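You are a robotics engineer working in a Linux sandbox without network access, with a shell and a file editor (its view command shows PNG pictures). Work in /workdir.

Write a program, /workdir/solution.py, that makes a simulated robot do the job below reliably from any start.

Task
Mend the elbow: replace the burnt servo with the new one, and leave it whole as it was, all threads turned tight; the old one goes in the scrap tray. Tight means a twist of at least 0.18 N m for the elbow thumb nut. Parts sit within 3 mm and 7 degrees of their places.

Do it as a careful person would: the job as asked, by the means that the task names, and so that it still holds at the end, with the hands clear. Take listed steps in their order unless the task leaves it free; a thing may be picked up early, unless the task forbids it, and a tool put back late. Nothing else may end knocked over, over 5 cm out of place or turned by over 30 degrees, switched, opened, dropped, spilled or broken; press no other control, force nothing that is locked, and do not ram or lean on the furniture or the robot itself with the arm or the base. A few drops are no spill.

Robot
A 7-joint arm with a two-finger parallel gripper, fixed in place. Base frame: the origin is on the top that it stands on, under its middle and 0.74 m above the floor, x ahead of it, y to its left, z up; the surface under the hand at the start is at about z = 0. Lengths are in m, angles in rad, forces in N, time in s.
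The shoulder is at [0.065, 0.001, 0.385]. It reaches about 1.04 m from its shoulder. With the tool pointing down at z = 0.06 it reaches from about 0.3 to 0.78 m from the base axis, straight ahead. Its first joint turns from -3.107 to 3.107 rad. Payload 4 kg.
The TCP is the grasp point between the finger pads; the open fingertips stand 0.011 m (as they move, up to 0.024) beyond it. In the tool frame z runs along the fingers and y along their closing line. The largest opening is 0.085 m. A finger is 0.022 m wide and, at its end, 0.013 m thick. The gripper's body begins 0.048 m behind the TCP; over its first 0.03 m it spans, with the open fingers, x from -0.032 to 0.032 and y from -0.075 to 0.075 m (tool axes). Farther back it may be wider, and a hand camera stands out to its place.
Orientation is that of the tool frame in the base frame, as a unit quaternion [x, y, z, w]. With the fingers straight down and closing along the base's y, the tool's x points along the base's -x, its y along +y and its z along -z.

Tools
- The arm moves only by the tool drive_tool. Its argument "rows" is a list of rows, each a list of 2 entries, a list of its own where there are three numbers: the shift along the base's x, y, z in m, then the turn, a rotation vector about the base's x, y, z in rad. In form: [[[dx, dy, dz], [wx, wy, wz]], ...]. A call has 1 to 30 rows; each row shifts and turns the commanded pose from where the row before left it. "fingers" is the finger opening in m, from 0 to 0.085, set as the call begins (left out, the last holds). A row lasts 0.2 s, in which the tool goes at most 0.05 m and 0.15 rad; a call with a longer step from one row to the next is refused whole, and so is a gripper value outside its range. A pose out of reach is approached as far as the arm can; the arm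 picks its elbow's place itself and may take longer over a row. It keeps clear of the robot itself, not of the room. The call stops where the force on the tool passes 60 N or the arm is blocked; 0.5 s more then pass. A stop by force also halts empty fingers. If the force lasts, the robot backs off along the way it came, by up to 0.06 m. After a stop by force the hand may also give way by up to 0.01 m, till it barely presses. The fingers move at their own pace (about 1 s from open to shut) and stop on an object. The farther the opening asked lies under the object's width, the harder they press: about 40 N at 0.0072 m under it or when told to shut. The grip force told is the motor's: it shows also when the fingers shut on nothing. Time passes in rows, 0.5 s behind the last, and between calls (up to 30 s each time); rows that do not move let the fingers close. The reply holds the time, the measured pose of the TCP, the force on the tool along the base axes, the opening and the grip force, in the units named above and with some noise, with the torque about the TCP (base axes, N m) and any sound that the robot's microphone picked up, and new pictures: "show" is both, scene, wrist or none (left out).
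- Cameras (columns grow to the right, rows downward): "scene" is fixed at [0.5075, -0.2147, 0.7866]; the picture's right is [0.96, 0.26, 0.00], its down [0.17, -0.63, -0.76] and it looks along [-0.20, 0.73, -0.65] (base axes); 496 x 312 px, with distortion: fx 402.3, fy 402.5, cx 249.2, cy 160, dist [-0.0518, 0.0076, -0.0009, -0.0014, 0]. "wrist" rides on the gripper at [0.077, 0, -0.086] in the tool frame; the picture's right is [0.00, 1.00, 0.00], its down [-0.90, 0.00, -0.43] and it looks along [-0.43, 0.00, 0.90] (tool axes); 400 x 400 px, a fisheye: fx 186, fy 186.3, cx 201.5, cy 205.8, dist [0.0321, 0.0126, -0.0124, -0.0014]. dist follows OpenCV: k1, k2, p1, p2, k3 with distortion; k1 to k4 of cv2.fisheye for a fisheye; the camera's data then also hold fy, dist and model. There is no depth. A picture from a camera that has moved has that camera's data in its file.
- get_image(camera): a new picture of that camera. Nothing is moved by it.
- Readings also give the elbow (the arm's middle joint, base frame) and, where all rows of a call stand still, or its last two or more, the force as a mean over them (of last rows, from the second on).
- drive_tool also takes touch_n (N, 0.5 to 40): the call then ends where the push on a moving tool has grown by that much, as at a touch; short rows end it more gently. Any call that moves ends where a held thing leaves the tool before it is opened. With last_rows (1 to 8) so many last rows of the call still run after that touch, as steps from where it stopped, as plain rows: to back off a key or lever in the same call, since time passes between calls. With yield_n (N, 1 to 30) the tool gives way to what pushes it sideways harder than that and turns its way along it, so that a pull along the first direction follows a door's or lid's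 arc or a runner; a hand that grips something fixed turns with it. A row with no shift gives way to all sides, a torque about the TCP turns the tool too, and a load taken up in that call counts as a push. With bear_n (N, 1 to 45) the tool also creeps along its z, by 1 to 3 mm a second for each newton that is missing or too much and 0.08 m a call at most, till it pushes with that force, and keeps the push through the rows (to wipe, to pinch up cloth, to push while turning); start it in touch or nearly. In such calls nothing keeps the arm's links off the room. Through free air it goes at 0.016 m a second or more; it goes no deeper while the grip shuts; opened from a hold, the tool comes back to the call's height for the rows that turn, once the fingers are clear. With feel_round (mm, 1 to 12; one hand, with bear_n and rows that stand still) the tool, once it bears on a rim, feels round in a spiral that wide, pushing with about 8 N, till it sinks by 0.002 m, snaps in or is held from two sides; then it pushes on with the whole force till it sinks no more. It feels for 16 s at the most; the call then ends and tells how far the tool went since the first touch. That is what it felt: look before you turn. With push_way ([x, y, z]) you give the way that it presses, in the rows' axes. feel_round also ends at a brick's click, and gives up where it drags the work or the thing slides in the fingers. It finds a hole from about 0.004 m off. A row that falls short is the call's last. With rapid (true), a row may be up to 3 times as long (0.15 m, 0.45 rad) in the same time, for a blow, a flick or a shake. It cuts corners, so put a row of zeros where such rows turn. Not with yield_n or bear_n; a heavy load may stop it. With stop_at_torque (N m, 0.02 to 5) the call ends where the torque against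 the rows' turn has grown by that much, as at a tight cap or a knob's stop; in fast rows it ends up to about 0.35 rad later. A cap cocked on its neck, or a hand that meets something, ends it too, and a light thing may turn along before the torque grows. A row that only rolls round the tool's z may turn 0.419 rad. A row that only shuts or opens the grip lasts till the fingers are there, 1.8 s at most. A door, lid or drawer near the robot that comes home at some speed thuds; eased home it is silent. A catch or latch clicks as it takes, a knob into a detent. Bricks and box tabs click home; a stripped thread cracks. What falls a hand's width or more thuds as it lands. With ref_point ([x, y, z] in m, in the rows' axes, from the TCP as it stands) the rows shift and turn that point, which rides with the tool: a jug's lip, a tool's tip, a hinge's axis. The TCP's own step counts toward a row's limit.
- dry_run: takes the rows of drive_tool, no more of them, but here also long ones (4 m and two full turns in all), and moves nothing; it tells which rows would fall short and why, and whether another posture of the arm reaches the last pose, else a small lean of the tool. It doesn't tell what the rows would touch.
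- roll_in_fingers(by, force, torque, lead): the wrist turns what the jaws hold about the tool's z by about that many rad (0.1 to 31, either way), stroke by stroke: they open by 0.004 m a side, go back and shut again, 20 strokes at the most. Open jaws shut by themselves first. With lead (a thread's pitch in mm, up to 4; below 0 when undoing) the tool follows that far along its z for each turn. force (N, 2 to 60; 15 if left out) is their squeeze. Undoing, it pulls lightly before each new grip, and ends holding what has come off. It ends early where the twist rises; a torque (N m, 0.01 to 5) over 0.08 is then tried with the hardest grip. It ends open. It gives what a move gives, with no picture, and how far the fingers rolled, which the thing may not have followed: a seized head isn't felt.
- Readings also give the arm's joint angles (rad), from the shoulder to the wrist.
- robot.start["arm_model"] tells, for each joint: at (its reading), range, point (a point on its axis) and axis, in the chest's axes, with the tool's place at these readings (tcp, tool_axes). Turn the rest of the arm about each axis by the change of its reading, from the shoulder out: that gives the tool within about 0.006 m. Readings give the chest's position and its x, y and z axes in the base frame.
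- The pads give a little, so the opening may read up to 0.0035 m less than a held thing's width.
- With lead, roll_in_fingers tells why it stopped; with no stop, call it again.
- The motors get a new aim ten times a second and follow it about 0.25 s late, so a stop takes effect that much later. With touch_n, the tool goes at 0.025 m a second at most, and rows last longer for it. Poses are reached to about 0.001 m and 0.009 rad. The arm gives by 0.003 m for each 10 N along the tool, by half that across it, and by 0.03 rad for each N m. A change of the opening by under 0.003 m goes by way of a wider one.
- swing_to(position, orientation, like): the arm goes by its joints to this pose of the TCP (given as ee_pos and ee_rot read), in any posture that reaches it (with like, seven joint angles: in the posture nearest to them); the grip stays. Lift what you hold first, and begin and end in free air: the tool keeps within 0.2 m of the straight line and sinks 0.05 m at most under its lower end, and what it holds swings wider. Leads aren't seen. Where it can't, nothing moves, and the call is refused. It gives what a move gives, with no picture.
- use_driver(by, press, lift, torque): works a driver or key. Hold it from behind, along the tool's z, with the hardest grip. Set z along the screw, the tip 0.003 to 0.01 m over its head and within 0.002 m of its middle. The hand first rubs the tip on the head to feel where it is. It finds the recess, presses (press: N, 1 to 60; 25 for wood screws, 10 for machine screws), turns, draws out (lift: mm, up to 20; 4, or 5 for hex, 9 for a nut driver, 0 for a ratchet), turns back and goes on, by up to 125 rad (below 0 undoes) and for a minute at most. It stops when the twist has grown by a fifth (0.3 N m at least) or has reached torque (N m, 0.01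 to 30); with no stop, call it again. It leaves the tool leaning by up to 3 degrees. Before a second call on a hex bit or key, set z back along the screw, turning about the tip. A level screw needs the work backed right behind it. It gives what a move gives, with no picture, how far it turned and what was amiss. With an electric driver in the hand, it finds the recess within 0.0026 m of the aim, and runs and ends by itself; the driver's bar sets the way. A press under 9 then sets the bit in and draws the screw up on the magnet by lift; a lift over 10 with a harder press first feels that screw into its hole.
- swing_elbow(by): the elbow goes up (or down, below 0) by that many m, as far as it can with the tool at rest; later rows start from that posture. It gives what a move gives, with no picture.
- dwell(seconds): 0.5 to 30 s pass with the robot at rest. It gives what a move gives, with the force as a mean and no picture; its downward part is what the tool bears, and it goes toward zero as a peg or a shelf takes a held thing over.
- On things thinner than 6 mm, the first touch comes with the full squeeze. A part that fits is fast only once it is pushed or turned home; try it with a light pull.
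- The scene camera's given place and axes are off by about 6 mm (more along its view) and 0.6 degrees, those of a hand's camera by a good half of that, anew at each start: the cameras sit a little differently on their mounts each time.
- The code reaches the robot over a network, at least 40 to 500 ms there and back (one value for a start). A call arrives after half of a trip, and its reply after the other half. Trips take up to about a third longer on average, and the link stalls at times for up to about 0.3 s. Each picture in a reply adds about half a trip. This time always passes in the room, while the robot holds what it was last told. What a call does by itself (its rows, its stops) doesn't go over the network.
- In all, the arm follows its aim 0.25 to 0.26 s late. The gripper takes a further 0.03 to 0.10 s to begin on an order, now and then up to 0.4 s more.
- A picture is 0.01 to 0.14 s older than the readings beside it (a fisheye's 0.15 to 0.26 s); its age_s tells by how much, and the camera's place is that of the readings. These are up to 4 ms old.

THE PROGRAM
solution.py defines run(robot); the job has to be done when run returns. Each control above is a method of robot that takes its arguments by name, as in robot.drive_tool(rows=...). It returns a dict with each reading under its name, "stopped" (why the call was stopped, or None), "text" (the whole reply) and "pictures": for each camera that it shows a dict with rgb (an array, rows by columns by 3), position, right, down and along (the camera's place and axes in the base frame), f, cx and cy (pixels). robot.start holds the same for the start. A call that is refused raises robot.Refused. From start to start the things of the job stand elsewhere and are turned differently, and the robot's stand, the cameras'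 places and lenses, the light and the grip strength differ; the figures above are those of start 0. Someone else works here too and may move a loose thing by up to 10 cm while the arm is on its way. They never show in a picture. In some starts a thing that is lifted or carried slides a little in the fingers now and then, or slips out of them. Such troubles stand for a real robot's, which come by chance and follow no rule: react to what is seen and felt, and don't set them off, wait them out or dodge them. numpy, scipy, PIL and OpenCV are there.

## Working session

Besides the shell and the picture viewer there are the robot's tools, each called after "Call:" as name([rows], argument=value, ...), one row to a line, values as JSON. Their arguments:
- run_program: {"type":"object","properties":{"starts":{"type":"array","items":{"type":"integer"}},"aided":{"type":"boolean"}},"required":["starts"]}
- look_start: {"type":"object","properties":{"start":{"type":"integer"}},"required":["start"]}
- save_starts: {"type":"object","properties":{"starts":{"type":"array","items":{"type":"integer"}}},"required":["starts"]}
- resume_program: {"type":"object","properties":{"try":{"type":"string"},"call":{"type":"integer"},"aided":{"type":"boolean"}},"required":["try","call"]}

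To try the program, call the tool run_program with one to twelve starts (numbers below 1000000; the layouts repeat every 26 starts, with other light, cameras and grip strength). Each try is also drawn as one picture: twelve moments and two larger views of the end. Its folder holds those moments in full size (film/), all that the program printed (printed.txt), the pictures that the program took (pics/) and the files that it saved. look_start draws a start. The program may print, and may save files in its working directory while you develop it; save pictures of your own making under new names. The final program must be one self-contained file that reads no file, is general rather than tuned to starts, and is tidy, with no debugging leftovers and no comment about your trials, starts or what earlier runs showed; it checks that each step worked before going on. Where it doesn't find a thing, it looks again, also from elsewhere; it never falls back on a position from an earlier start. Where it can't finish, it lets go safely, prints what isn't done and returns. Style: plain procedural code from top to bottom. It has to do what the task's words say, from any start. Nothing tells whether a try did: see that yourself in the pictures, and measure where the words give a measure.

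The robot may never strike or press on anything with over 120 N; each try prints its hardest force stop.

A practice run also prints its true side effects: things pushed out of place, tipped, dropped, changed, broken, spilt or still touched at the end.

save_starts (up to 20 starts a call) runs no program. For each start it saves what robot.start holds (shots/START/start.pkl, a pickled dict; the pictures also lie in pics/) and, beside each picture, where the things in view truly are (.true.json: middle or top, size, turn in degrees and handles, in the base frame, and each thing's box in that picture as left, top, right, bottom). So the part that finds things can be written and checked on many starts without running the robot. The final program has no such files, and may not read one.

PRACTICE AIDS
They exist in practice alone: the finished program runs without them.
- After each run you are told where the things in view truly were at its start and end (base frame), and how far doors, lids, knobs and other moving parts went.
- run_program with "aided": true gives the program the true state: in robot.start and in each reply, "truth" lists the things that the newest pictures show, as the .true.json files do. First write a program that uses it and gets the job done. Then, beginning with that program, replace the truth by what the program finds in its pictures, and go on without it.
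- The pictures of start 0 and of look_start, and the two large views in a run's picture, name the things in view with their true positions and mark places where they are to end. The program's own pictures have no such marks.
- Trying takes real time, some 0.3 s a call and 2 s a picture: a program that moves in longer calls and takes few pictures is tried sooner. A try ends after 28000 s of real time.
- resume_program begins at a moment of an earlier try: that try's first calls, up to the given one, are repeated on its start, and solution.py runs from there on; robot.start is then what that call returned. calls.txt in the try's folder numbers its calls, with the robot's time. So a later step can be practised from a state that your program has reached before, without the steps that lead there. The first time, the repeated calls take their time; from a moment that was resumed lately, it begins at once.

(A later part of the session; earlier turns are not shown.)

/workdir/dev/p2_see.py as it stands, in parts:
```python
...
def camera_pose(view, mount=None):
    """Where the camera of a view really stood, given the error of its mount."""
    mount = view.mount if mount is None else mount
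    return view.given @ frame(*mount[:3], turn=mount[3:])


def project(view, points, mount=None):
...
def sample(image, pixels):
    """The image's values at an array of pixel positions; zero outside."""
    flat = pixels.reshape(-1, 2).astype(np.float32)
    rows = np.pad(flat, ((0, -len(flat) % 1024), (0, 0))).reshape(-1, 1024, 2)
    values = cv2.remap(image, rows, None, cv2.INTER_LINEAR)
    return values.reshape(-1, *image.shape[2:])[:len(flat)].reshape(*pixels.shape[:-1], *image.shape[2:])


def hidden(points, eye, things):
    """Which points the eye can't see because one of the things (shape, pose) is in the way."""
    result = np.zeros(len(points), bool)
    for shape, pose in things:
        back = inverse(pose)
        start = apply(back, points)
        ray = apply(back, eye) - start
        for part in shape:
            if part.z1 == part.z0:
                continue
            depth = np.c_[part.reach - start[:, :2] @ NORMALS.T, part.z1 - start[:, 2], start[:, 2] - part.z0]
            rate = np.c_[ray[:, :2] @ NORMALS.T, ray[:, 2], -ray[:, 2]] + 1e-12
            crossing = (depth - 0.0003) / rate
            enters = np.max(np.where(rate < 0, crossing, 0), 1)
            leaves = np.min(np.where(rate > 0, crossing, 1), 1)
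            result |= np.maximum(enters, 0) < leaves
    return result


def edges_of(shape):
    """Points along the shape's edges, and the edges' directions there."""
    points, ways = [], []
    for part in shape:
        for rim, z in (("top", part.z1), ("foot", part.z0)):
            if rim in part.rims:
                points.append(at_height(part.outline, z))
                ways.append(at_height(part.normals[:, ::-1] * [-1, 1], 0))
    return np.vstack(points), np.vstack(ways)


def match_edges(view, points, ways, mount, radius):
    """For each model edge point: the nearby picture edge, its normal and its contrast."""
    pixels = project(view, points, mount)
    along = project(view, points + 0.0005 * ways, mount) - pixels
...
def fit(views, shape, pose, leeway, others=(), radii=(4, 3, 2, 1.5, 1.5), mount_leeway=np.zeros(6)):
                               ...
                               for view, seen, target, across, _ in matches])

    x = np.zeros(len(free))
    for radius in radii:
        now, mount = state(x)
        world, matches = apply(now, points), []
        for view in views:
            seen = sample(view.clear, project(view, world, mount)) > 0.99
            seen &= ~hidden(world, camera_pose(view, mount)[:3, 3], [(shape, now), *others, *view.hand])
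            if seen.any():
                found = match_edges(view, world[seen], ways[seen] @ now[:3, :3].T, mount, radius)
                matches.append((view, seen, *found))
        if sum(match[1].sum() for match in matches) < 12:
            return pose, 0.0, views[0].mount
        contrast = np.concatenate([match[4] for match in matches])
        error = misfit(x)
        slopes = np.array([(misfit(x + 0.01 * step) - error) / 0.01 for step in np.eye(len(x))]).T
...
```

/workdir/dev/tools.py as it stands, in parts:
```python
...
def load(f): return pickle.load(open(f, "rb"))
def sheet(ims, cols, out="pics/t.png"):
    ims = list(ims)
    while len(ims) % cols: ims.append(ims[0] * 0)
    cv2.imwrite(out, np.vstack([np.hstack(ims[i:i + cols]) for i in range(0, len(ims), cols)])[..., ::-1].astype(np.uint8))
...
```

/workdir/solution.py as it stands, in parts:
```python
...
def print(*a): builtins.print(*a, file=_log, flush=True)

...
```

View /workdir/pics/t.png

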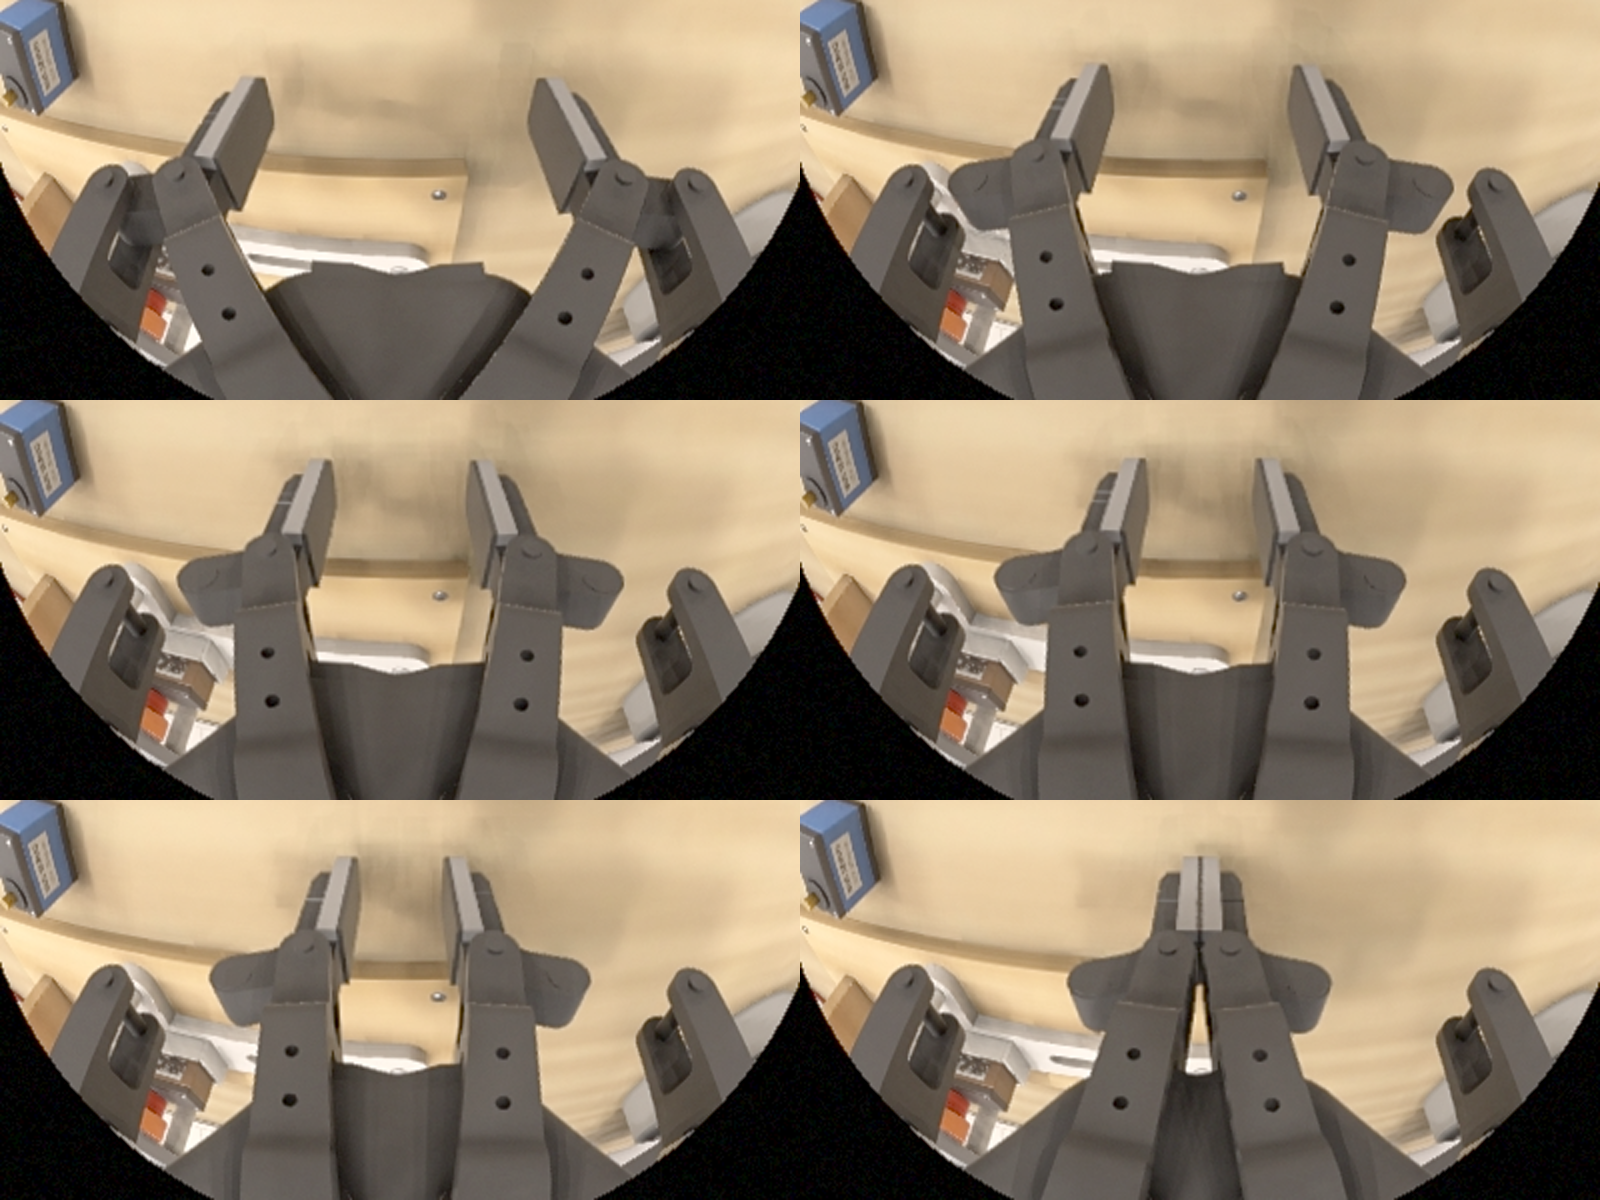

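```bash
cd /workdir && cat > dev/p1_model.py <<'E'
"""Replace the burnt servo of the elbow joint with the new one."""
from itertools import product
from types import SimpleNamespace

import cv2
import numpy as np
from scipy import ndimage
from scipy.spatial.transform import Rotation

PI = np.pi
UP = np.array([0.0, 0.0, 1.0])
SIDES = (-1, 1)


# ---------------------------------------------------------------- poses

def frame(x=0.0, y=0.0, z=0.0, yaw=0.0, turn=(0, 0, 0)):
    """A 4 x 4 pose: turned by a rotation vector, then about z, then shifted."""
    pose = np.eye(4)
    pose[:3, :3] = (Rotation.from_rotvec([0, 0, yaw]) * Rotation.from_rotvec(turn)).as_matrix()
    pose[:3, 3] = x, y, z
    return pose


def apply(pose, points):
    return np.asarray(points, float) @ pose[:3, :3].T + pose[:3, 3]


def inverse(pose):
    return np.linalg.inv(pose)


def raised(pose, by):
    return frame(z=by) @ pose


def wrap(angle):
    return (angle + PI) % (2 * PI) - PI


def yaw_of(pose):
    return np.arctan2(-pose[0, 1], pose[1, 1])


def turn_between(a, b):
    return Rotation.from_matrix(b[:3, :3] @ a[:3, :3].T).as_rotvec()


def distance(a, b):
    return np.linalg.norm(a[:3, 3] - b[:3, 3])


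def angle(a, b):
    return np.linalg.norm(turn_between(a, b))


def grid(*axes):
    return np.stack(np.meshgrid(*axes, indexing="ij"), -1).reshape(-1, len(axes))


# ---------------------------------------------------------------- shapes

ANGLES = np.radians(np.arange(0, 360, 15))
NORMALS = np.stack([np.cos(ANGLES), np.sin(ANGLES)], 1)


def disc(radius, x=0.0, y=0.0):
    return [(x, y, radius)]


def block(x0, x1, y0, y1, radius=0.5):
    x0, x1, y0, y1 = *sorted([x0, x1]), *sorted([y0, y1])
    return [(x, y, radius) for x in (x0 + radius, x1 - radius) for y in (y0 + radius, y1 - radius)]


def solid(circles, z0, z1, colour=None, rims="top"):
    """An upright prism over the hull of some circles (x, y, radius), all given in mm.

    rims names the outlines that show as edges; a solid without height is a hole's mouth or a mark.
    """
    circles = np.array(circles, float) / 1000
    fine = np.linspace(0, 2 * PI, 181)
    ways = np.stack([np.cos(fine), np.sin(fine)], 1)
    outer = circles[np.argmax(ways @ circles[:, :2].T + circles[:, 2], 1)]
    corners = outer[:, :2] + outer[:, 2:] * ways
    length = np.r_[0, np.cumsum(np.linalg.norm(np.diff(corners, axis=0), axis=1))]
    count = int(np.clip(length[-1] / 0.002, 12, 120))
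    at = (np.arange(count) + 0.5) * length[-1] / count
    facing = np.interp(at, length, fine)
    return SimpleNamespace(
        outline=np.stack([np.interp(at, length, corners[:, k]) for k in (0, 1)], 1),
        normals=np.stack([np.cos(facing), np.sin(facing)], 1),
        reach=np.max(NORMALS @ circles[:, :2].T + circles[:, 2], 1),
        z0=z0 / 1000, z1=z1 / 1000, colour=colour, rims=rims)


def at_height(points, z):
    return np.c_[points, np.full(len(points), z)]


def rims_of(piece):
    return np.vstack([at_height(piece.outline, piece.z0), at_height(piece.outline, piece.z1)])


def depth_in(piece, points):
    """How far points lie inside the outline of a solid."""
    return np.min(piece.reach - points[:, :2] @ NORMALS.T, 1)


def finger_reach(opening):
    """How far the fingertips stand beyond the TCP."""
    return np.interp(opening, [0.02, 0.036, 0.045, 0.06, 0.085], [0.0241, 0.0231, 0.0218, 0.0189, 0.0107])


def hand_shape(opening):
    """Fingers, knuckles, body and camera in the tool frame."""
    half, tip = 500 * opening, 1000 * finger_reach(opening)
    shape = [solid(block(-11, 11, s * half, s * (half + 13)), tip - 45, tip) for s in SIDES]
    shape += [solid(block(-19, 19, s * (half + 2), s * (half + 35)), -70, tip - 44) for s in SIDES]
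    shape += [solid(block(-15, 15, s * 45, s * 72), -90, -42) for s in SIDES]
    return shape + [solid(block(-36, 36, -66, 66, 20), -140, -50), solid(block(40, 102, -22, 22, 8), -130, -70)]


JIG = [
    solid(block(-170, 149.7, -69.7, 69.7), 0, 11.8),
    solid([(-140, 0, 16), (0, 0, 22)], 12, 21.8, "white"),
    solid([(-114.8, 0, 5.8), (-60.2, 0, 5.8)], 21.8, 21.8),
    solid([(0, -50, 12), (0, 50, 12)], 12, 21.8),
    solid(block(-37.3, 15.3, -16, 16), 22, 35.8, rims=""),
    solid(block(-34.3, 12.6, -13.2, 13.2), 35.8, 35.8),
    solid(block(103, 116.4, -20, 20), 12, 71, rims=""),
    *[solid(block(103, 116.4, 16 * s, 20 * s), 71, 79.5) for s in SIDES],
    *[solid(disc(7, 0, 50 * s), 22, 84) for s in SIDES],
    *[solid(disc(3, 0, 50 * s), 84, 103, rims="") for s in SIDES],
    *[solid(disc(3.5, x, 58.2 * s), 11.8, 11.8) for x in (-158.6, 138.3) for s in SIDES]]
SERVO = [
    solid(block(-22.6, 22.6, -12.2, 12.2), 0, 33.8, "dark", "top foot"),
    solid(disc(8, 11), 34, 37, rims=""),
    solid(disc(2.7, 11), 37, 44, "brass")]
HORN = [
    solid(disc(14), 0, 11.8, "red", "top foot"),
    *[solid(disc(2, 0, 9 * s), 12, 20) for s in SIDES]]
FOREARM = [
    solid([(-50, 0, 13), (85, 0, 13)], 0, 12, "orange", "top foot"),
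    solid(disc(18, -50), 0, 12, "orange", "top foot"),
    solid([(-9.8, 0, 3.5), (40, 0, 3.5)], 12, 12),
    solid(disc(3.6, 85.2), 12, 12),
    solid(disc(4, -50), 12, 24),
    *[solid(disc(2.7, -50, 9.2 * s), 12, 12) for s in SIDES]]
BRIDGE = [
    solid([(0, -50, 13), (0, 50, 13)], 0, 10, "grey", "top foot"),
    solid(disc(5.9), 10, 10),
    *[solid(disc(4.1, 0, 50 * s), 10, 10) for s in SIDES]]
NUT = [
    solid(disc(13.7), 0, 15, "dark", "top foot"),
    solid(disc(4.8), 15, 15),
    solid(disc(2.9), 15, 15)]
TRAY = [
    solid(block(-67, 67, -52, 52), 0, 4, "red", ""),
    *[solid(block(-70, 70, 52 * s, 55 * s), 0, 35, "red") for s in SIDES],
    *[solid(block(67 * s, 70 * s, -55, 55), 0, 35, "red") for s in SIDES]]
E
python3 - <<'E'
import re
s=open('/workdir/dev/p2_see.py').read()
s=s.replace('''def edges_of(shape):
    """Points along the shape's edges, and the edges' directions there."""
    points, ways = [], []
    for part in shape:
        for rim, z in (("top", part.z1), ("foot", part.z0)):
            if rim in part.rims:
                points.append(at_height(part.outline, z))
                ways.append(at_height(part.normals[:, ::-1] * [-1, 1], 0))
    return np.vstack(points), np.vstack(ways)
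''','''def edges_of(shape):
    """Points along the shape's edges, and the edges' directions there."""
    points, ways = [], []
    for piece in shape:
        keep = np.ones(len(piece.outline), bool)
        for other in shape:
            if other is not piece and (other.z0, other.z1) == (piece.z0, piece.z1) and other.z1 > other.z0:
                keep &= depth_in(other, piece.outline) < 0.0003
        for rim, z in (("top", piece.z1), ("foot", piece.z0)):
            if rim in piece.rims:
                points.append(at_height(piece.outline[keep], z))
                ways.append(at_height(piece.normals[keep, ::-1] * [-1, 1], 0))
    return np.vstack(points), np.vstack(ways)
''')
s=s.replace('for part in shape:\n            if part.z1 == part.z0:','for piece in shape:\n            if piece.z1 == piece.z0:').replace('part.reach','piece.reach').replace('part.z1 - start[:, 2], start[:, 2] - part.z0','piece.z1 - start[:, 2], start[:, 2] - piece.z0')
s=s.replace('[(shape, now), *others, *view.hand]','[(shape, now), *others]')
s=s.replace('''def hidden(points''','''def paint(mask, view, points, value):
    """Fill the outline that a convex heap of points has in the picture."""
    hull = cv2.convexHull(np.round(project(view, points)).astype(np.int32))
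    cv2.fillConvexPoly(mask, hull, value)


def tool_pose(reply):
    return frame(*reply["ee_pos"], turn=Rotation.from_quat(reply["ee_rot"]).as_rotvec())


def view_of(reply, camera, mount, holding=False):
    """A picture with its camera's pose and a mask of the pixels that show the scene or a held part."""
    lens = reply["pictures"][camera]
    view = SimpleNamespace(lens=lens, mount=mount, given=np.eye(4), tool=tool_pose(reply))
    view.given[:3] = np.array([lens["right"], lens["down"], lens["along"], lens["position"]]).T
    view.rgb = cv2.GaussianBlur(lens["rgb"].astype(np.float32), (0, 0), 0.6)
    view.clear = np.ones(view.rgb.shape[:2], np.float32)
    if lens["model"] == "fisheye":
        rows, columns = np.indices(view.clear.shape)
        view.clear[np.hypot(columns - lens["cx"], rows - lens["cy"]) > 1.08 * lens["f"]] = 0
        for piece in hand_shape(reply["gripper_width"])[:-1]:
            paint(view.clear, view, apply(view.tool, rims_of(piece)), 0)
        view.clear = cv2.erode(view.clear, np.ones((5, 5)))
        if holding:
            half = reply["gripper_width"] / 2 - 0.001
            paint(view.clear, view, apply(view.tool, grid([0.011], [-half, half], [-0.018, 0.03])), 1)
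    return view


def hidden(points''')
open('/workdir/dev/p2_see.py','w').write(s)
s=open('/workdir/dev/tools.py').read()
s=s.replace(', *view.hand]',']')
s+='''
def tpose(t, name=None):
    """truth -> pose of my part frame"""
    n = t["name"]; yaw = np.radians(t["yaw"])
    if "top" in t: return frame(*t["top"][:2], 0, yaw)
    T = frame(*t["centre"], yaw)
    off = {"servo": (0, 0, -.022), "horn": (0, 0, -.01), "forearm": (-.015, 0, -.012), "bridge": (0, 0, -.005), "nut": (0, 0, -.0075), "leaflet": (0,0,0), "flange": (0,0,0)}
    for k, o in off.items():
        if k in n: return T @ frame(*o)
    return T
SH = {"servo": SERVO, "horn": HORN, "forearm": FOREARM, "bridge": BRIDGE, "nut": NUT, "scrap": TRAY}
def shape_of(n):
    for k, v in SH.items():
        if k in n: return v
'''
open('/workdir/dev/tools.py','w').write(s)
E
cat > dev/all.py <<'E'
import glob as _g
for _f in sorted(_g.glob('/workdir/dev/p[0-9]_*.py')) + ['/workdir/dev/tools.py']: exec(compile(open(_f).read(), _f, 'exec'))
E
cat > /tmp/a.py <<'E'
exec(open('dev/all.py').read())
m=np.load('dev/m6b.npy')[:6]/1000
ims=[]
for f,h in [('007_start6/f85',0),('007_start6/f60',0),('007_start6/f45',0),('007_start6/f0',0),('012_start5/017_held_bridge_up',1),('012_start5/040_held_new_above',1)]:
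    r=load(f'runs/{f}.pkl'); v=view_of(r,'wrist',m if '007' in f else m*0,h)
    im=(255*(r['pictures']['wrist']['rgb']/255.)**0.6); im[v.clear<1]*=[1,0.6,1]; im[...,0]+=60*(v.clear<1)
    ims.append(cv2.resize(np.clip(im,0,255).astype(np.uint8),(600,600),interpolation=cv2.INTER_CUBIC))
sheet(ims,3)
print(set(t['name'] for f in glob.glob('runs/012_start5/*.pkl') for t in load(f)['truth']))
E
python3 /tmp/a.py
```

```text
{'scrap', 'elbow leaflet', 'forearm link', 'orange filament spool', 'burnt servo', 'bearing bridge', 'servo horn', 'output flange', 'scrap tray', 'elbow thumb nut', 'new servo'}
```

View /workdir/pics/t.png

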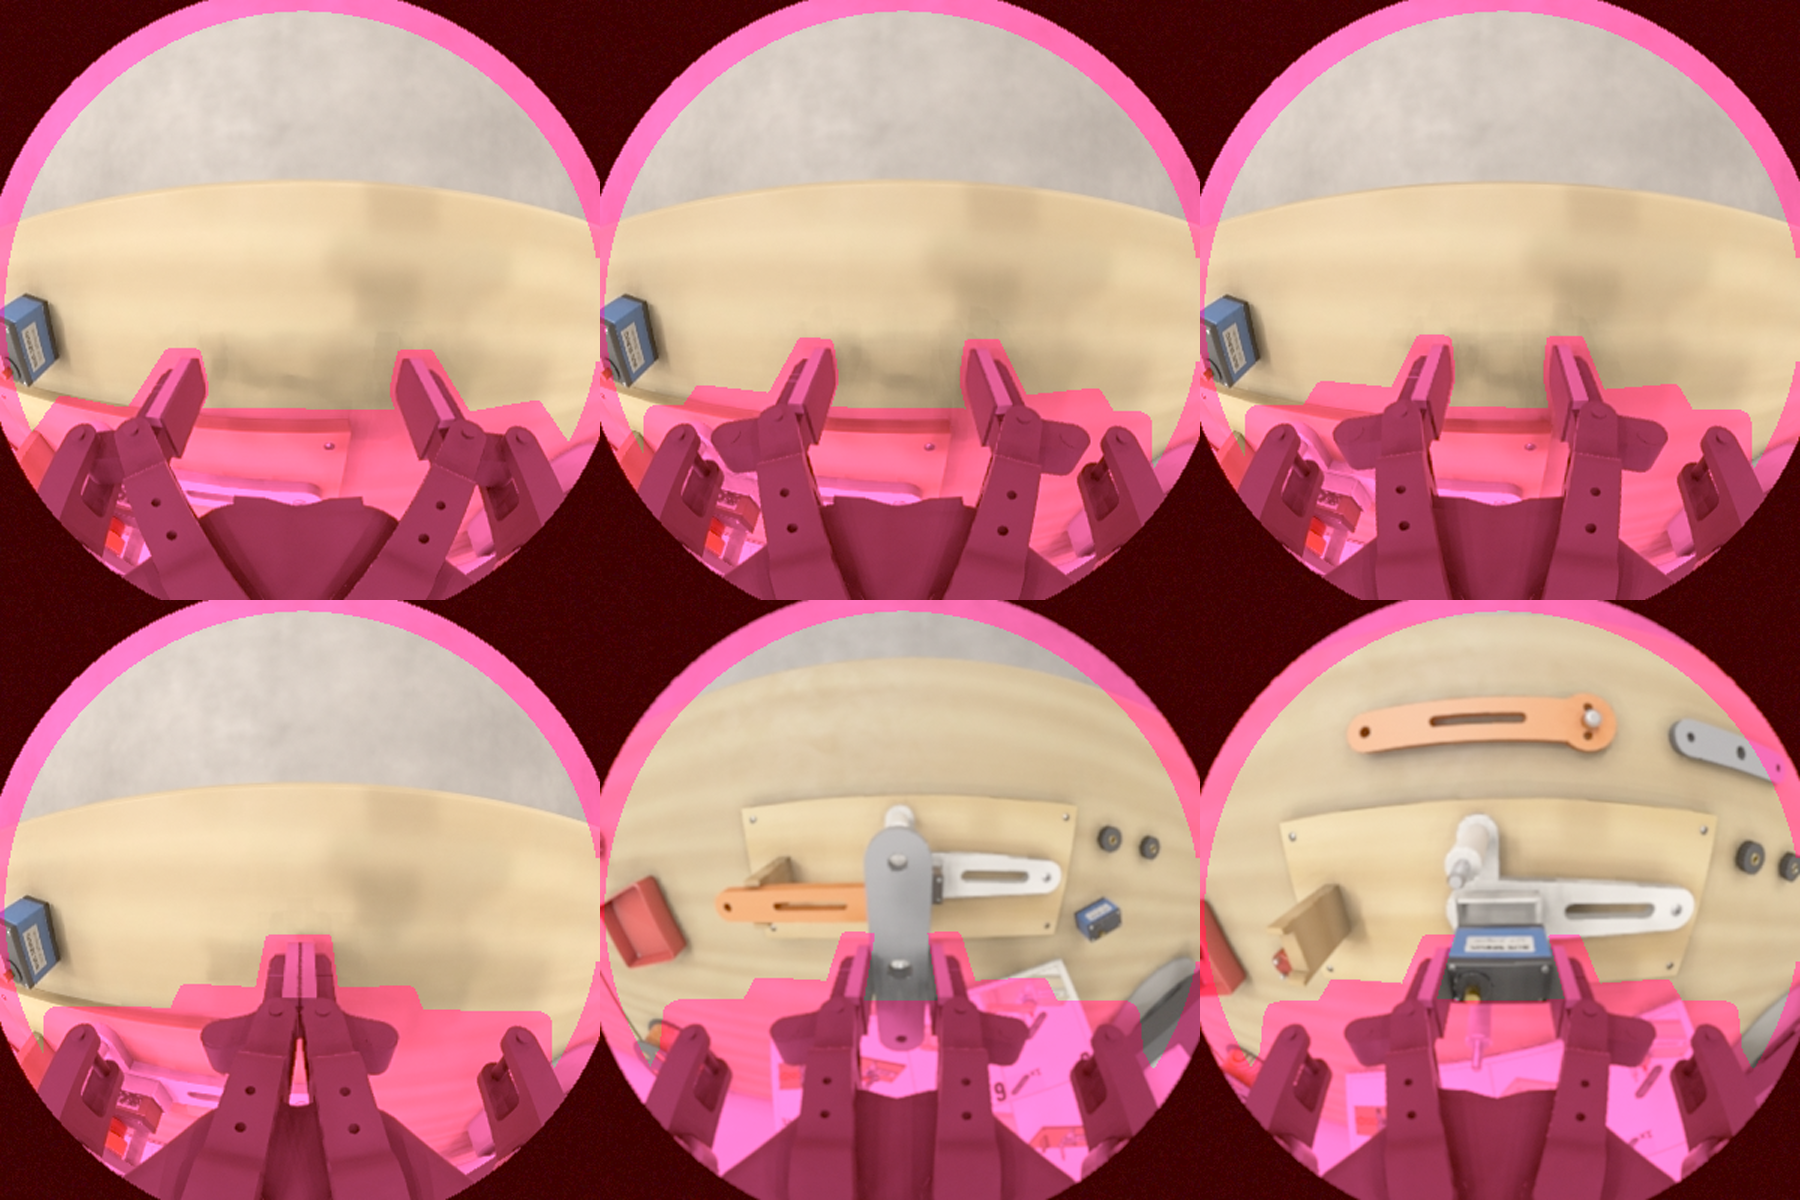

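```bash
cd /workdir && python3 - <<'E'
s=open('/workdir/dev/p2_see.py').read()
s=s.replace('''        for piece in hand_shape(reply["gripper_width"])[:-1]:''','''        view.clear[rows > lens["cy"] + 0.63 * lens["f"]] = 0
        for piece in hand_shape(reply["gripper_width"])[:-2]:''').replace('1.08 * lens','1.1 * lens')
open('/workdir/dev/p2_see.py','w').write(s)
E
cat > /tmp/a.py <<'E'
exec(open('dev/all.py').read())
for s in range(0,40,3):
    L=load(f'shots/{s}/start.pkl')['pictures']['wrist']; Y,X=np.indices((400,400)); R=np.hypot(X-L['cx'],Y-L['cy'])
    b=(L['rgb'].max(2)>25)
    print(s,L['f'],L['cx'],L['cy'],round(R[b].max()/L['f'],3),end=' | ')
print()
def feat(rgb):
    l=np.log(rgb+8.); return np.stack([l[...,0]-l[...,1], l[...,2]-l[...,1], l[...,1]],-1)
def wood(v):
    f=feat(v.rgb[v.clear>0]); k=(f[:,0]>0.02)&(f[:,0]<0.35)&(f[:,1]<-0.17)&(f[:,1]>-0.7)&(f[:,2]>3.8)
    return np.median(f[k],0)
D={}
for d in sorted(glob.glob('runs/01[23]_*')):
    W=[]
    for f in sorted(glob.glob(d+'/*.pkl')):
        r=load(f); v=view_of(r,'wrist',np.zeros(6),'held' in f); w=wood(v); W.append(w)
        F=feat(v.rgb)-w
        th=[(shape_of(t['name']),tpose(t),t['name']) for t in r['truth'] if shape_of(t['name']) and t.get('tilt',0)<3 and t['name']!='scrap tray']
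        for sh,T,n in th:
            pts={'nut':[(.009,0,.015),(-.009,0,.015),(0,.009,.015),(0,-.009,.015)],'bridge':[(0,.025,.01),(0,-.025,.01)],'forearm':[(.06,0,.012),(-.022,0,.012)],'horn':[(.008,0,.012),(-.008,0,.012)],'servo':[(-.01,0,.034)],'scrap':[(.03,.02,.004),(-.03,-.02,.004)]}
            k=[k for k in ['horn','nut','bridge','forearm','servo','scrap'] if k in n][0]
            if k=='horn': sh=HORN
            P=apply(T,pts[k]); u=project(v,P)
            ok=(sample(v.clear,u)>.99)&~hidden(P,camera_pose(v)[:3,3],[(a,b) for a,b,c in th if b is not T])
            D.setdefault((n,'held' in f and distance(T,v.tool)<.06),[]).extend(sample(F,u)[ok])
    W=np.array(W); print(d,np.round(np.median(W,0),2),np.round(W.std(0),3))
for k,v in sorted(D.items()):
    print(k,len(v),np.round(np.percentile(v,[5,50,95],axis=0).T,2).tolist())
E
python3 /tmp/a.py
```

```text
0 186.0 201.5 205.8 1.165 | 3 186.0 201.5 205.8 1.162 | 6 186.0 201.5 205.8 1.163 | 9 186.0 201.5 205.8 1.169 | 12 186.0 201.5 205.8 1.165 | 15 186.0 201.5 205.8 1.165 | 18 186.0 201.5 205.8 1.163 | 21 186.0 201.5 205.8 1.165 | 24 186.0 201.5 205.8 1.168 | 27 186.0 201.5 205.8 1.163 | 30 186.0 201.5 205.8 1.166 | 33 186.0 201.5 205.8 1.161 | 36 186.0 201.5 205.8 1.169 | 39 186.0 201.5 205.8 1.165 | 
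runs/012_start0 [ 0.1  -0.26  5.03] [0.004 0.008 0.059]
runs/012_start14 [ 0.16 -0.3   5.06] [0.003 0.002 0.042]
runs/012_start15 [ 0.1  -0.26  5.24] [0.005 0.008 0.049]
runs/012_start17 [ 0.11 -0.29  5.12] [0.002 0.004 0.028]
runs/012_start2 [ 0.16 -0.3   5.14] [0.003 0.004 0.053]
runs/012_start5 [ 0.17 -0.31  5.17] [0.004 0.006 0.038]
runs/013_start11 [ 0.15 -0.28  5.11] [0.004 0.008 0.035]
runs/013_start13 [ 0.16 -0.36  5.19] [0.002 0.004 0.039]
runs/013_start16 [ 0.16 -0.31  5.05] [0.003 0.006 0.055]
runs/013_start18 [ 0.15 -0.31  5.14] [0.003 0.003 0.045]
runs/013_start21 [ 0.15 -0.31  5.03] [0.004 0.004 0.093]
runs/013_start24 [ 0.14 -0.27  5.12] [0.004 0.003 0.124]
runs/013_start26 [ 0.15 -0.29  5.13] [0.007 0.016 0.161]
runs/013_start8 [ 0.18 -0.29  5.09] [0.002 0.003 0.037]
('bearing bridge', False) 406 [[-0.16, -0.15, -0.13], [0.28, 0.31, 0.32], [-0.47, -0.14, 0.06]]
('bearing bridge', np.True_) 32 [[-0.16, -0.14, -0.13], [0.29, 0.31, 0.31], [-0.79, -0.42, -0.18]]
('burnt servo', False) 92 [[-0.1, -0.0, 0.21], [0.08, 0.22, 0.28], [-1.47, -0.86, -0.53]]
('burnt servo', np.True_) 6 [[-0.06, -0.05, -0.02], [0.2, 0.22, 0.24], [-1.37, -1.35, -1.23]]
('elbow thumb nut', False) 1655 [[-0.14, -0.09, -0.01], [0.03, 0.23, 0.3], [-1.03, -0.64, -0.25]]
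('elbow thumb nut', np.True_) 144 [[-0.14, -0.11, -0.01], [0.04, 0.28, 0.31], [-1.71, -1.29, -0.47]]
('forearm link', False) 408 [[0.17, 0.32, 0.48], [-0.36, -0.15, 0.02], [-0.43, -0.1, 0.04]]
('forearm link', np.True_) 34 [[0.3, 0.45, 0.53], [-0.33, -0.28, -0.15], [-0.84, -0.47, -0.14]]
('new servo', False) 171 [[-0.14, -0.12, -0.05], [0.17, 0.29, 0.3], [-1.19, -0.99, -0.38]]
('new servo', np.True_) 72 [[-0.15, -0.13, -0.1], [0.25, 0.28, 0.31], [-1.62, -1.4, -0.47]]
('scrap', False) 305 [[0.54, 0.85, 0.95], [0.14, 0.23, 0.26], [-1.23, -0.8, -0.46]]
('servo horn', np.False_) 126 [[0.27, 0.92, 1.13], [-0.36, -0.02, 0.14], [-1.76, -1.15, -0.63]]
('servo horn', np.True_) 38 [[0.93, 0.97, 1.01], [-0.01, 0.08, 0.11], [-1.6, -1.5, -1.19]]
```

```bash
cd /workdir && python3 - <<'E'
s=open('/workdir/dev/p2_see.py').read()
s=s.replace('''def view_of(''','''def ramp(value, low, high):
    return np.clip((value - low) / (high - low), 0, 1)


def colours_of(view):
    """For each colour of the job, how much each pixel has it. Colours are judged against the bench's wood."""
    red, green, blue = np.moveaxis(np.log(view.rgb + 8), -1, 0)
    tone = np.stack([red - green, blue - green, green], -1)
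    tan = (view.clear > 0) & (green > 3.8) & (abs(red - green - 0.17) < 0.17) & (abs(blue - green + 0.45) < 0.27)
    wood = np.median(tone[tan], 0) if tan.sum() > 500 else [0.15, -0.3, 5.1]
    warm, cool, light = np.moveaxis(tone - wood, -1, 0).astype(np.float32)
    neutral = ramp(cool - warm, 0.15, 0.3)
    ruddy = ramp(warm + cool, 0.35, 0.6) * ramp(warm, 0.25, 0.45)
    return {
        "wood": ramp(np.hypot(warm / 0.1, cool / 0.17), 1.2, 0.8) * ramp(light, -1.3, -0.9),
        "white": neutral * ramp(light, -0.4, -0.1),
        "grey": neutral * ramp(light, -1.2, -0.8) * ramp(light, 0.35, 0.15),
        "dark": ramp(cool, 0.05, 0.17) * ramp(light, -0.15, -0.45) * (1 - ruddy),
        "blue": ramp(cool - warm, 0.55, 0.7),
        "brass": ramp(cool, 0.15, -0.1) * (1 - ruddy),
        "orange": ramp(warm, 0.08, 0.18) * ramp(warm - cool, 0.08, 0.2) * (1 - ruddy),
        "red": ruddy}


def view_of(''')
s=s.replace('''    return view


def hidden''','''    view.colours = colours_of(view)
    return view


def hidden''')
open('/workdir/dev/p2_see.py','w').write(s)
E
cat >> dev/tools.py <<'E'
def classes(v):
    C={'wood':(90,70,30),'white':(255,255,255),'grey':(120,160,120),'dark':(120,0,160),'orange':(255,150,0),'red':(255,0,0),'blue':(0,80,255)}
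    im=np.zeros(v.rgb.shape)
    for k,c in C.items():
        a=v.colours[k][...,None]*(0.5 if k=='grey' else 1); im=im*(1-a)+a*np.array(c)
    return (im*v.clear[...,None]).astype(np.uint8)
E
cat > /tmp/a.py <<'E'
exec(open('dev/all.py').read())
ims=[]
for s in (0,2,10,19):
    v=view_of(load(f'shots/{s}/start.pkl'),'scene',np.zeros(6)); ims+=[cv2.resize(x,(480,400)) for x in (v.lens['rgb'],classes(v))]
for f,h in [('012_start0/001_high',0),('012_start5/036_far_new',0),('012_start5/047_held_horn_above',1),('012_start5/040_held_new_above',1),('012_start5/068_held_nut_above',1),('013_start26/004_cal',0)]:
    v=view_of(load(f'runs/{f}.pkl'),'wrist',np.zeros(6),h); ims+=[cv2.resize(x,(480,400)) for x in (v.lens['rgb'],classes(v))]
sheet(ims,4)
E
python3 /tmp/a.py
```

```text
(no output)
```

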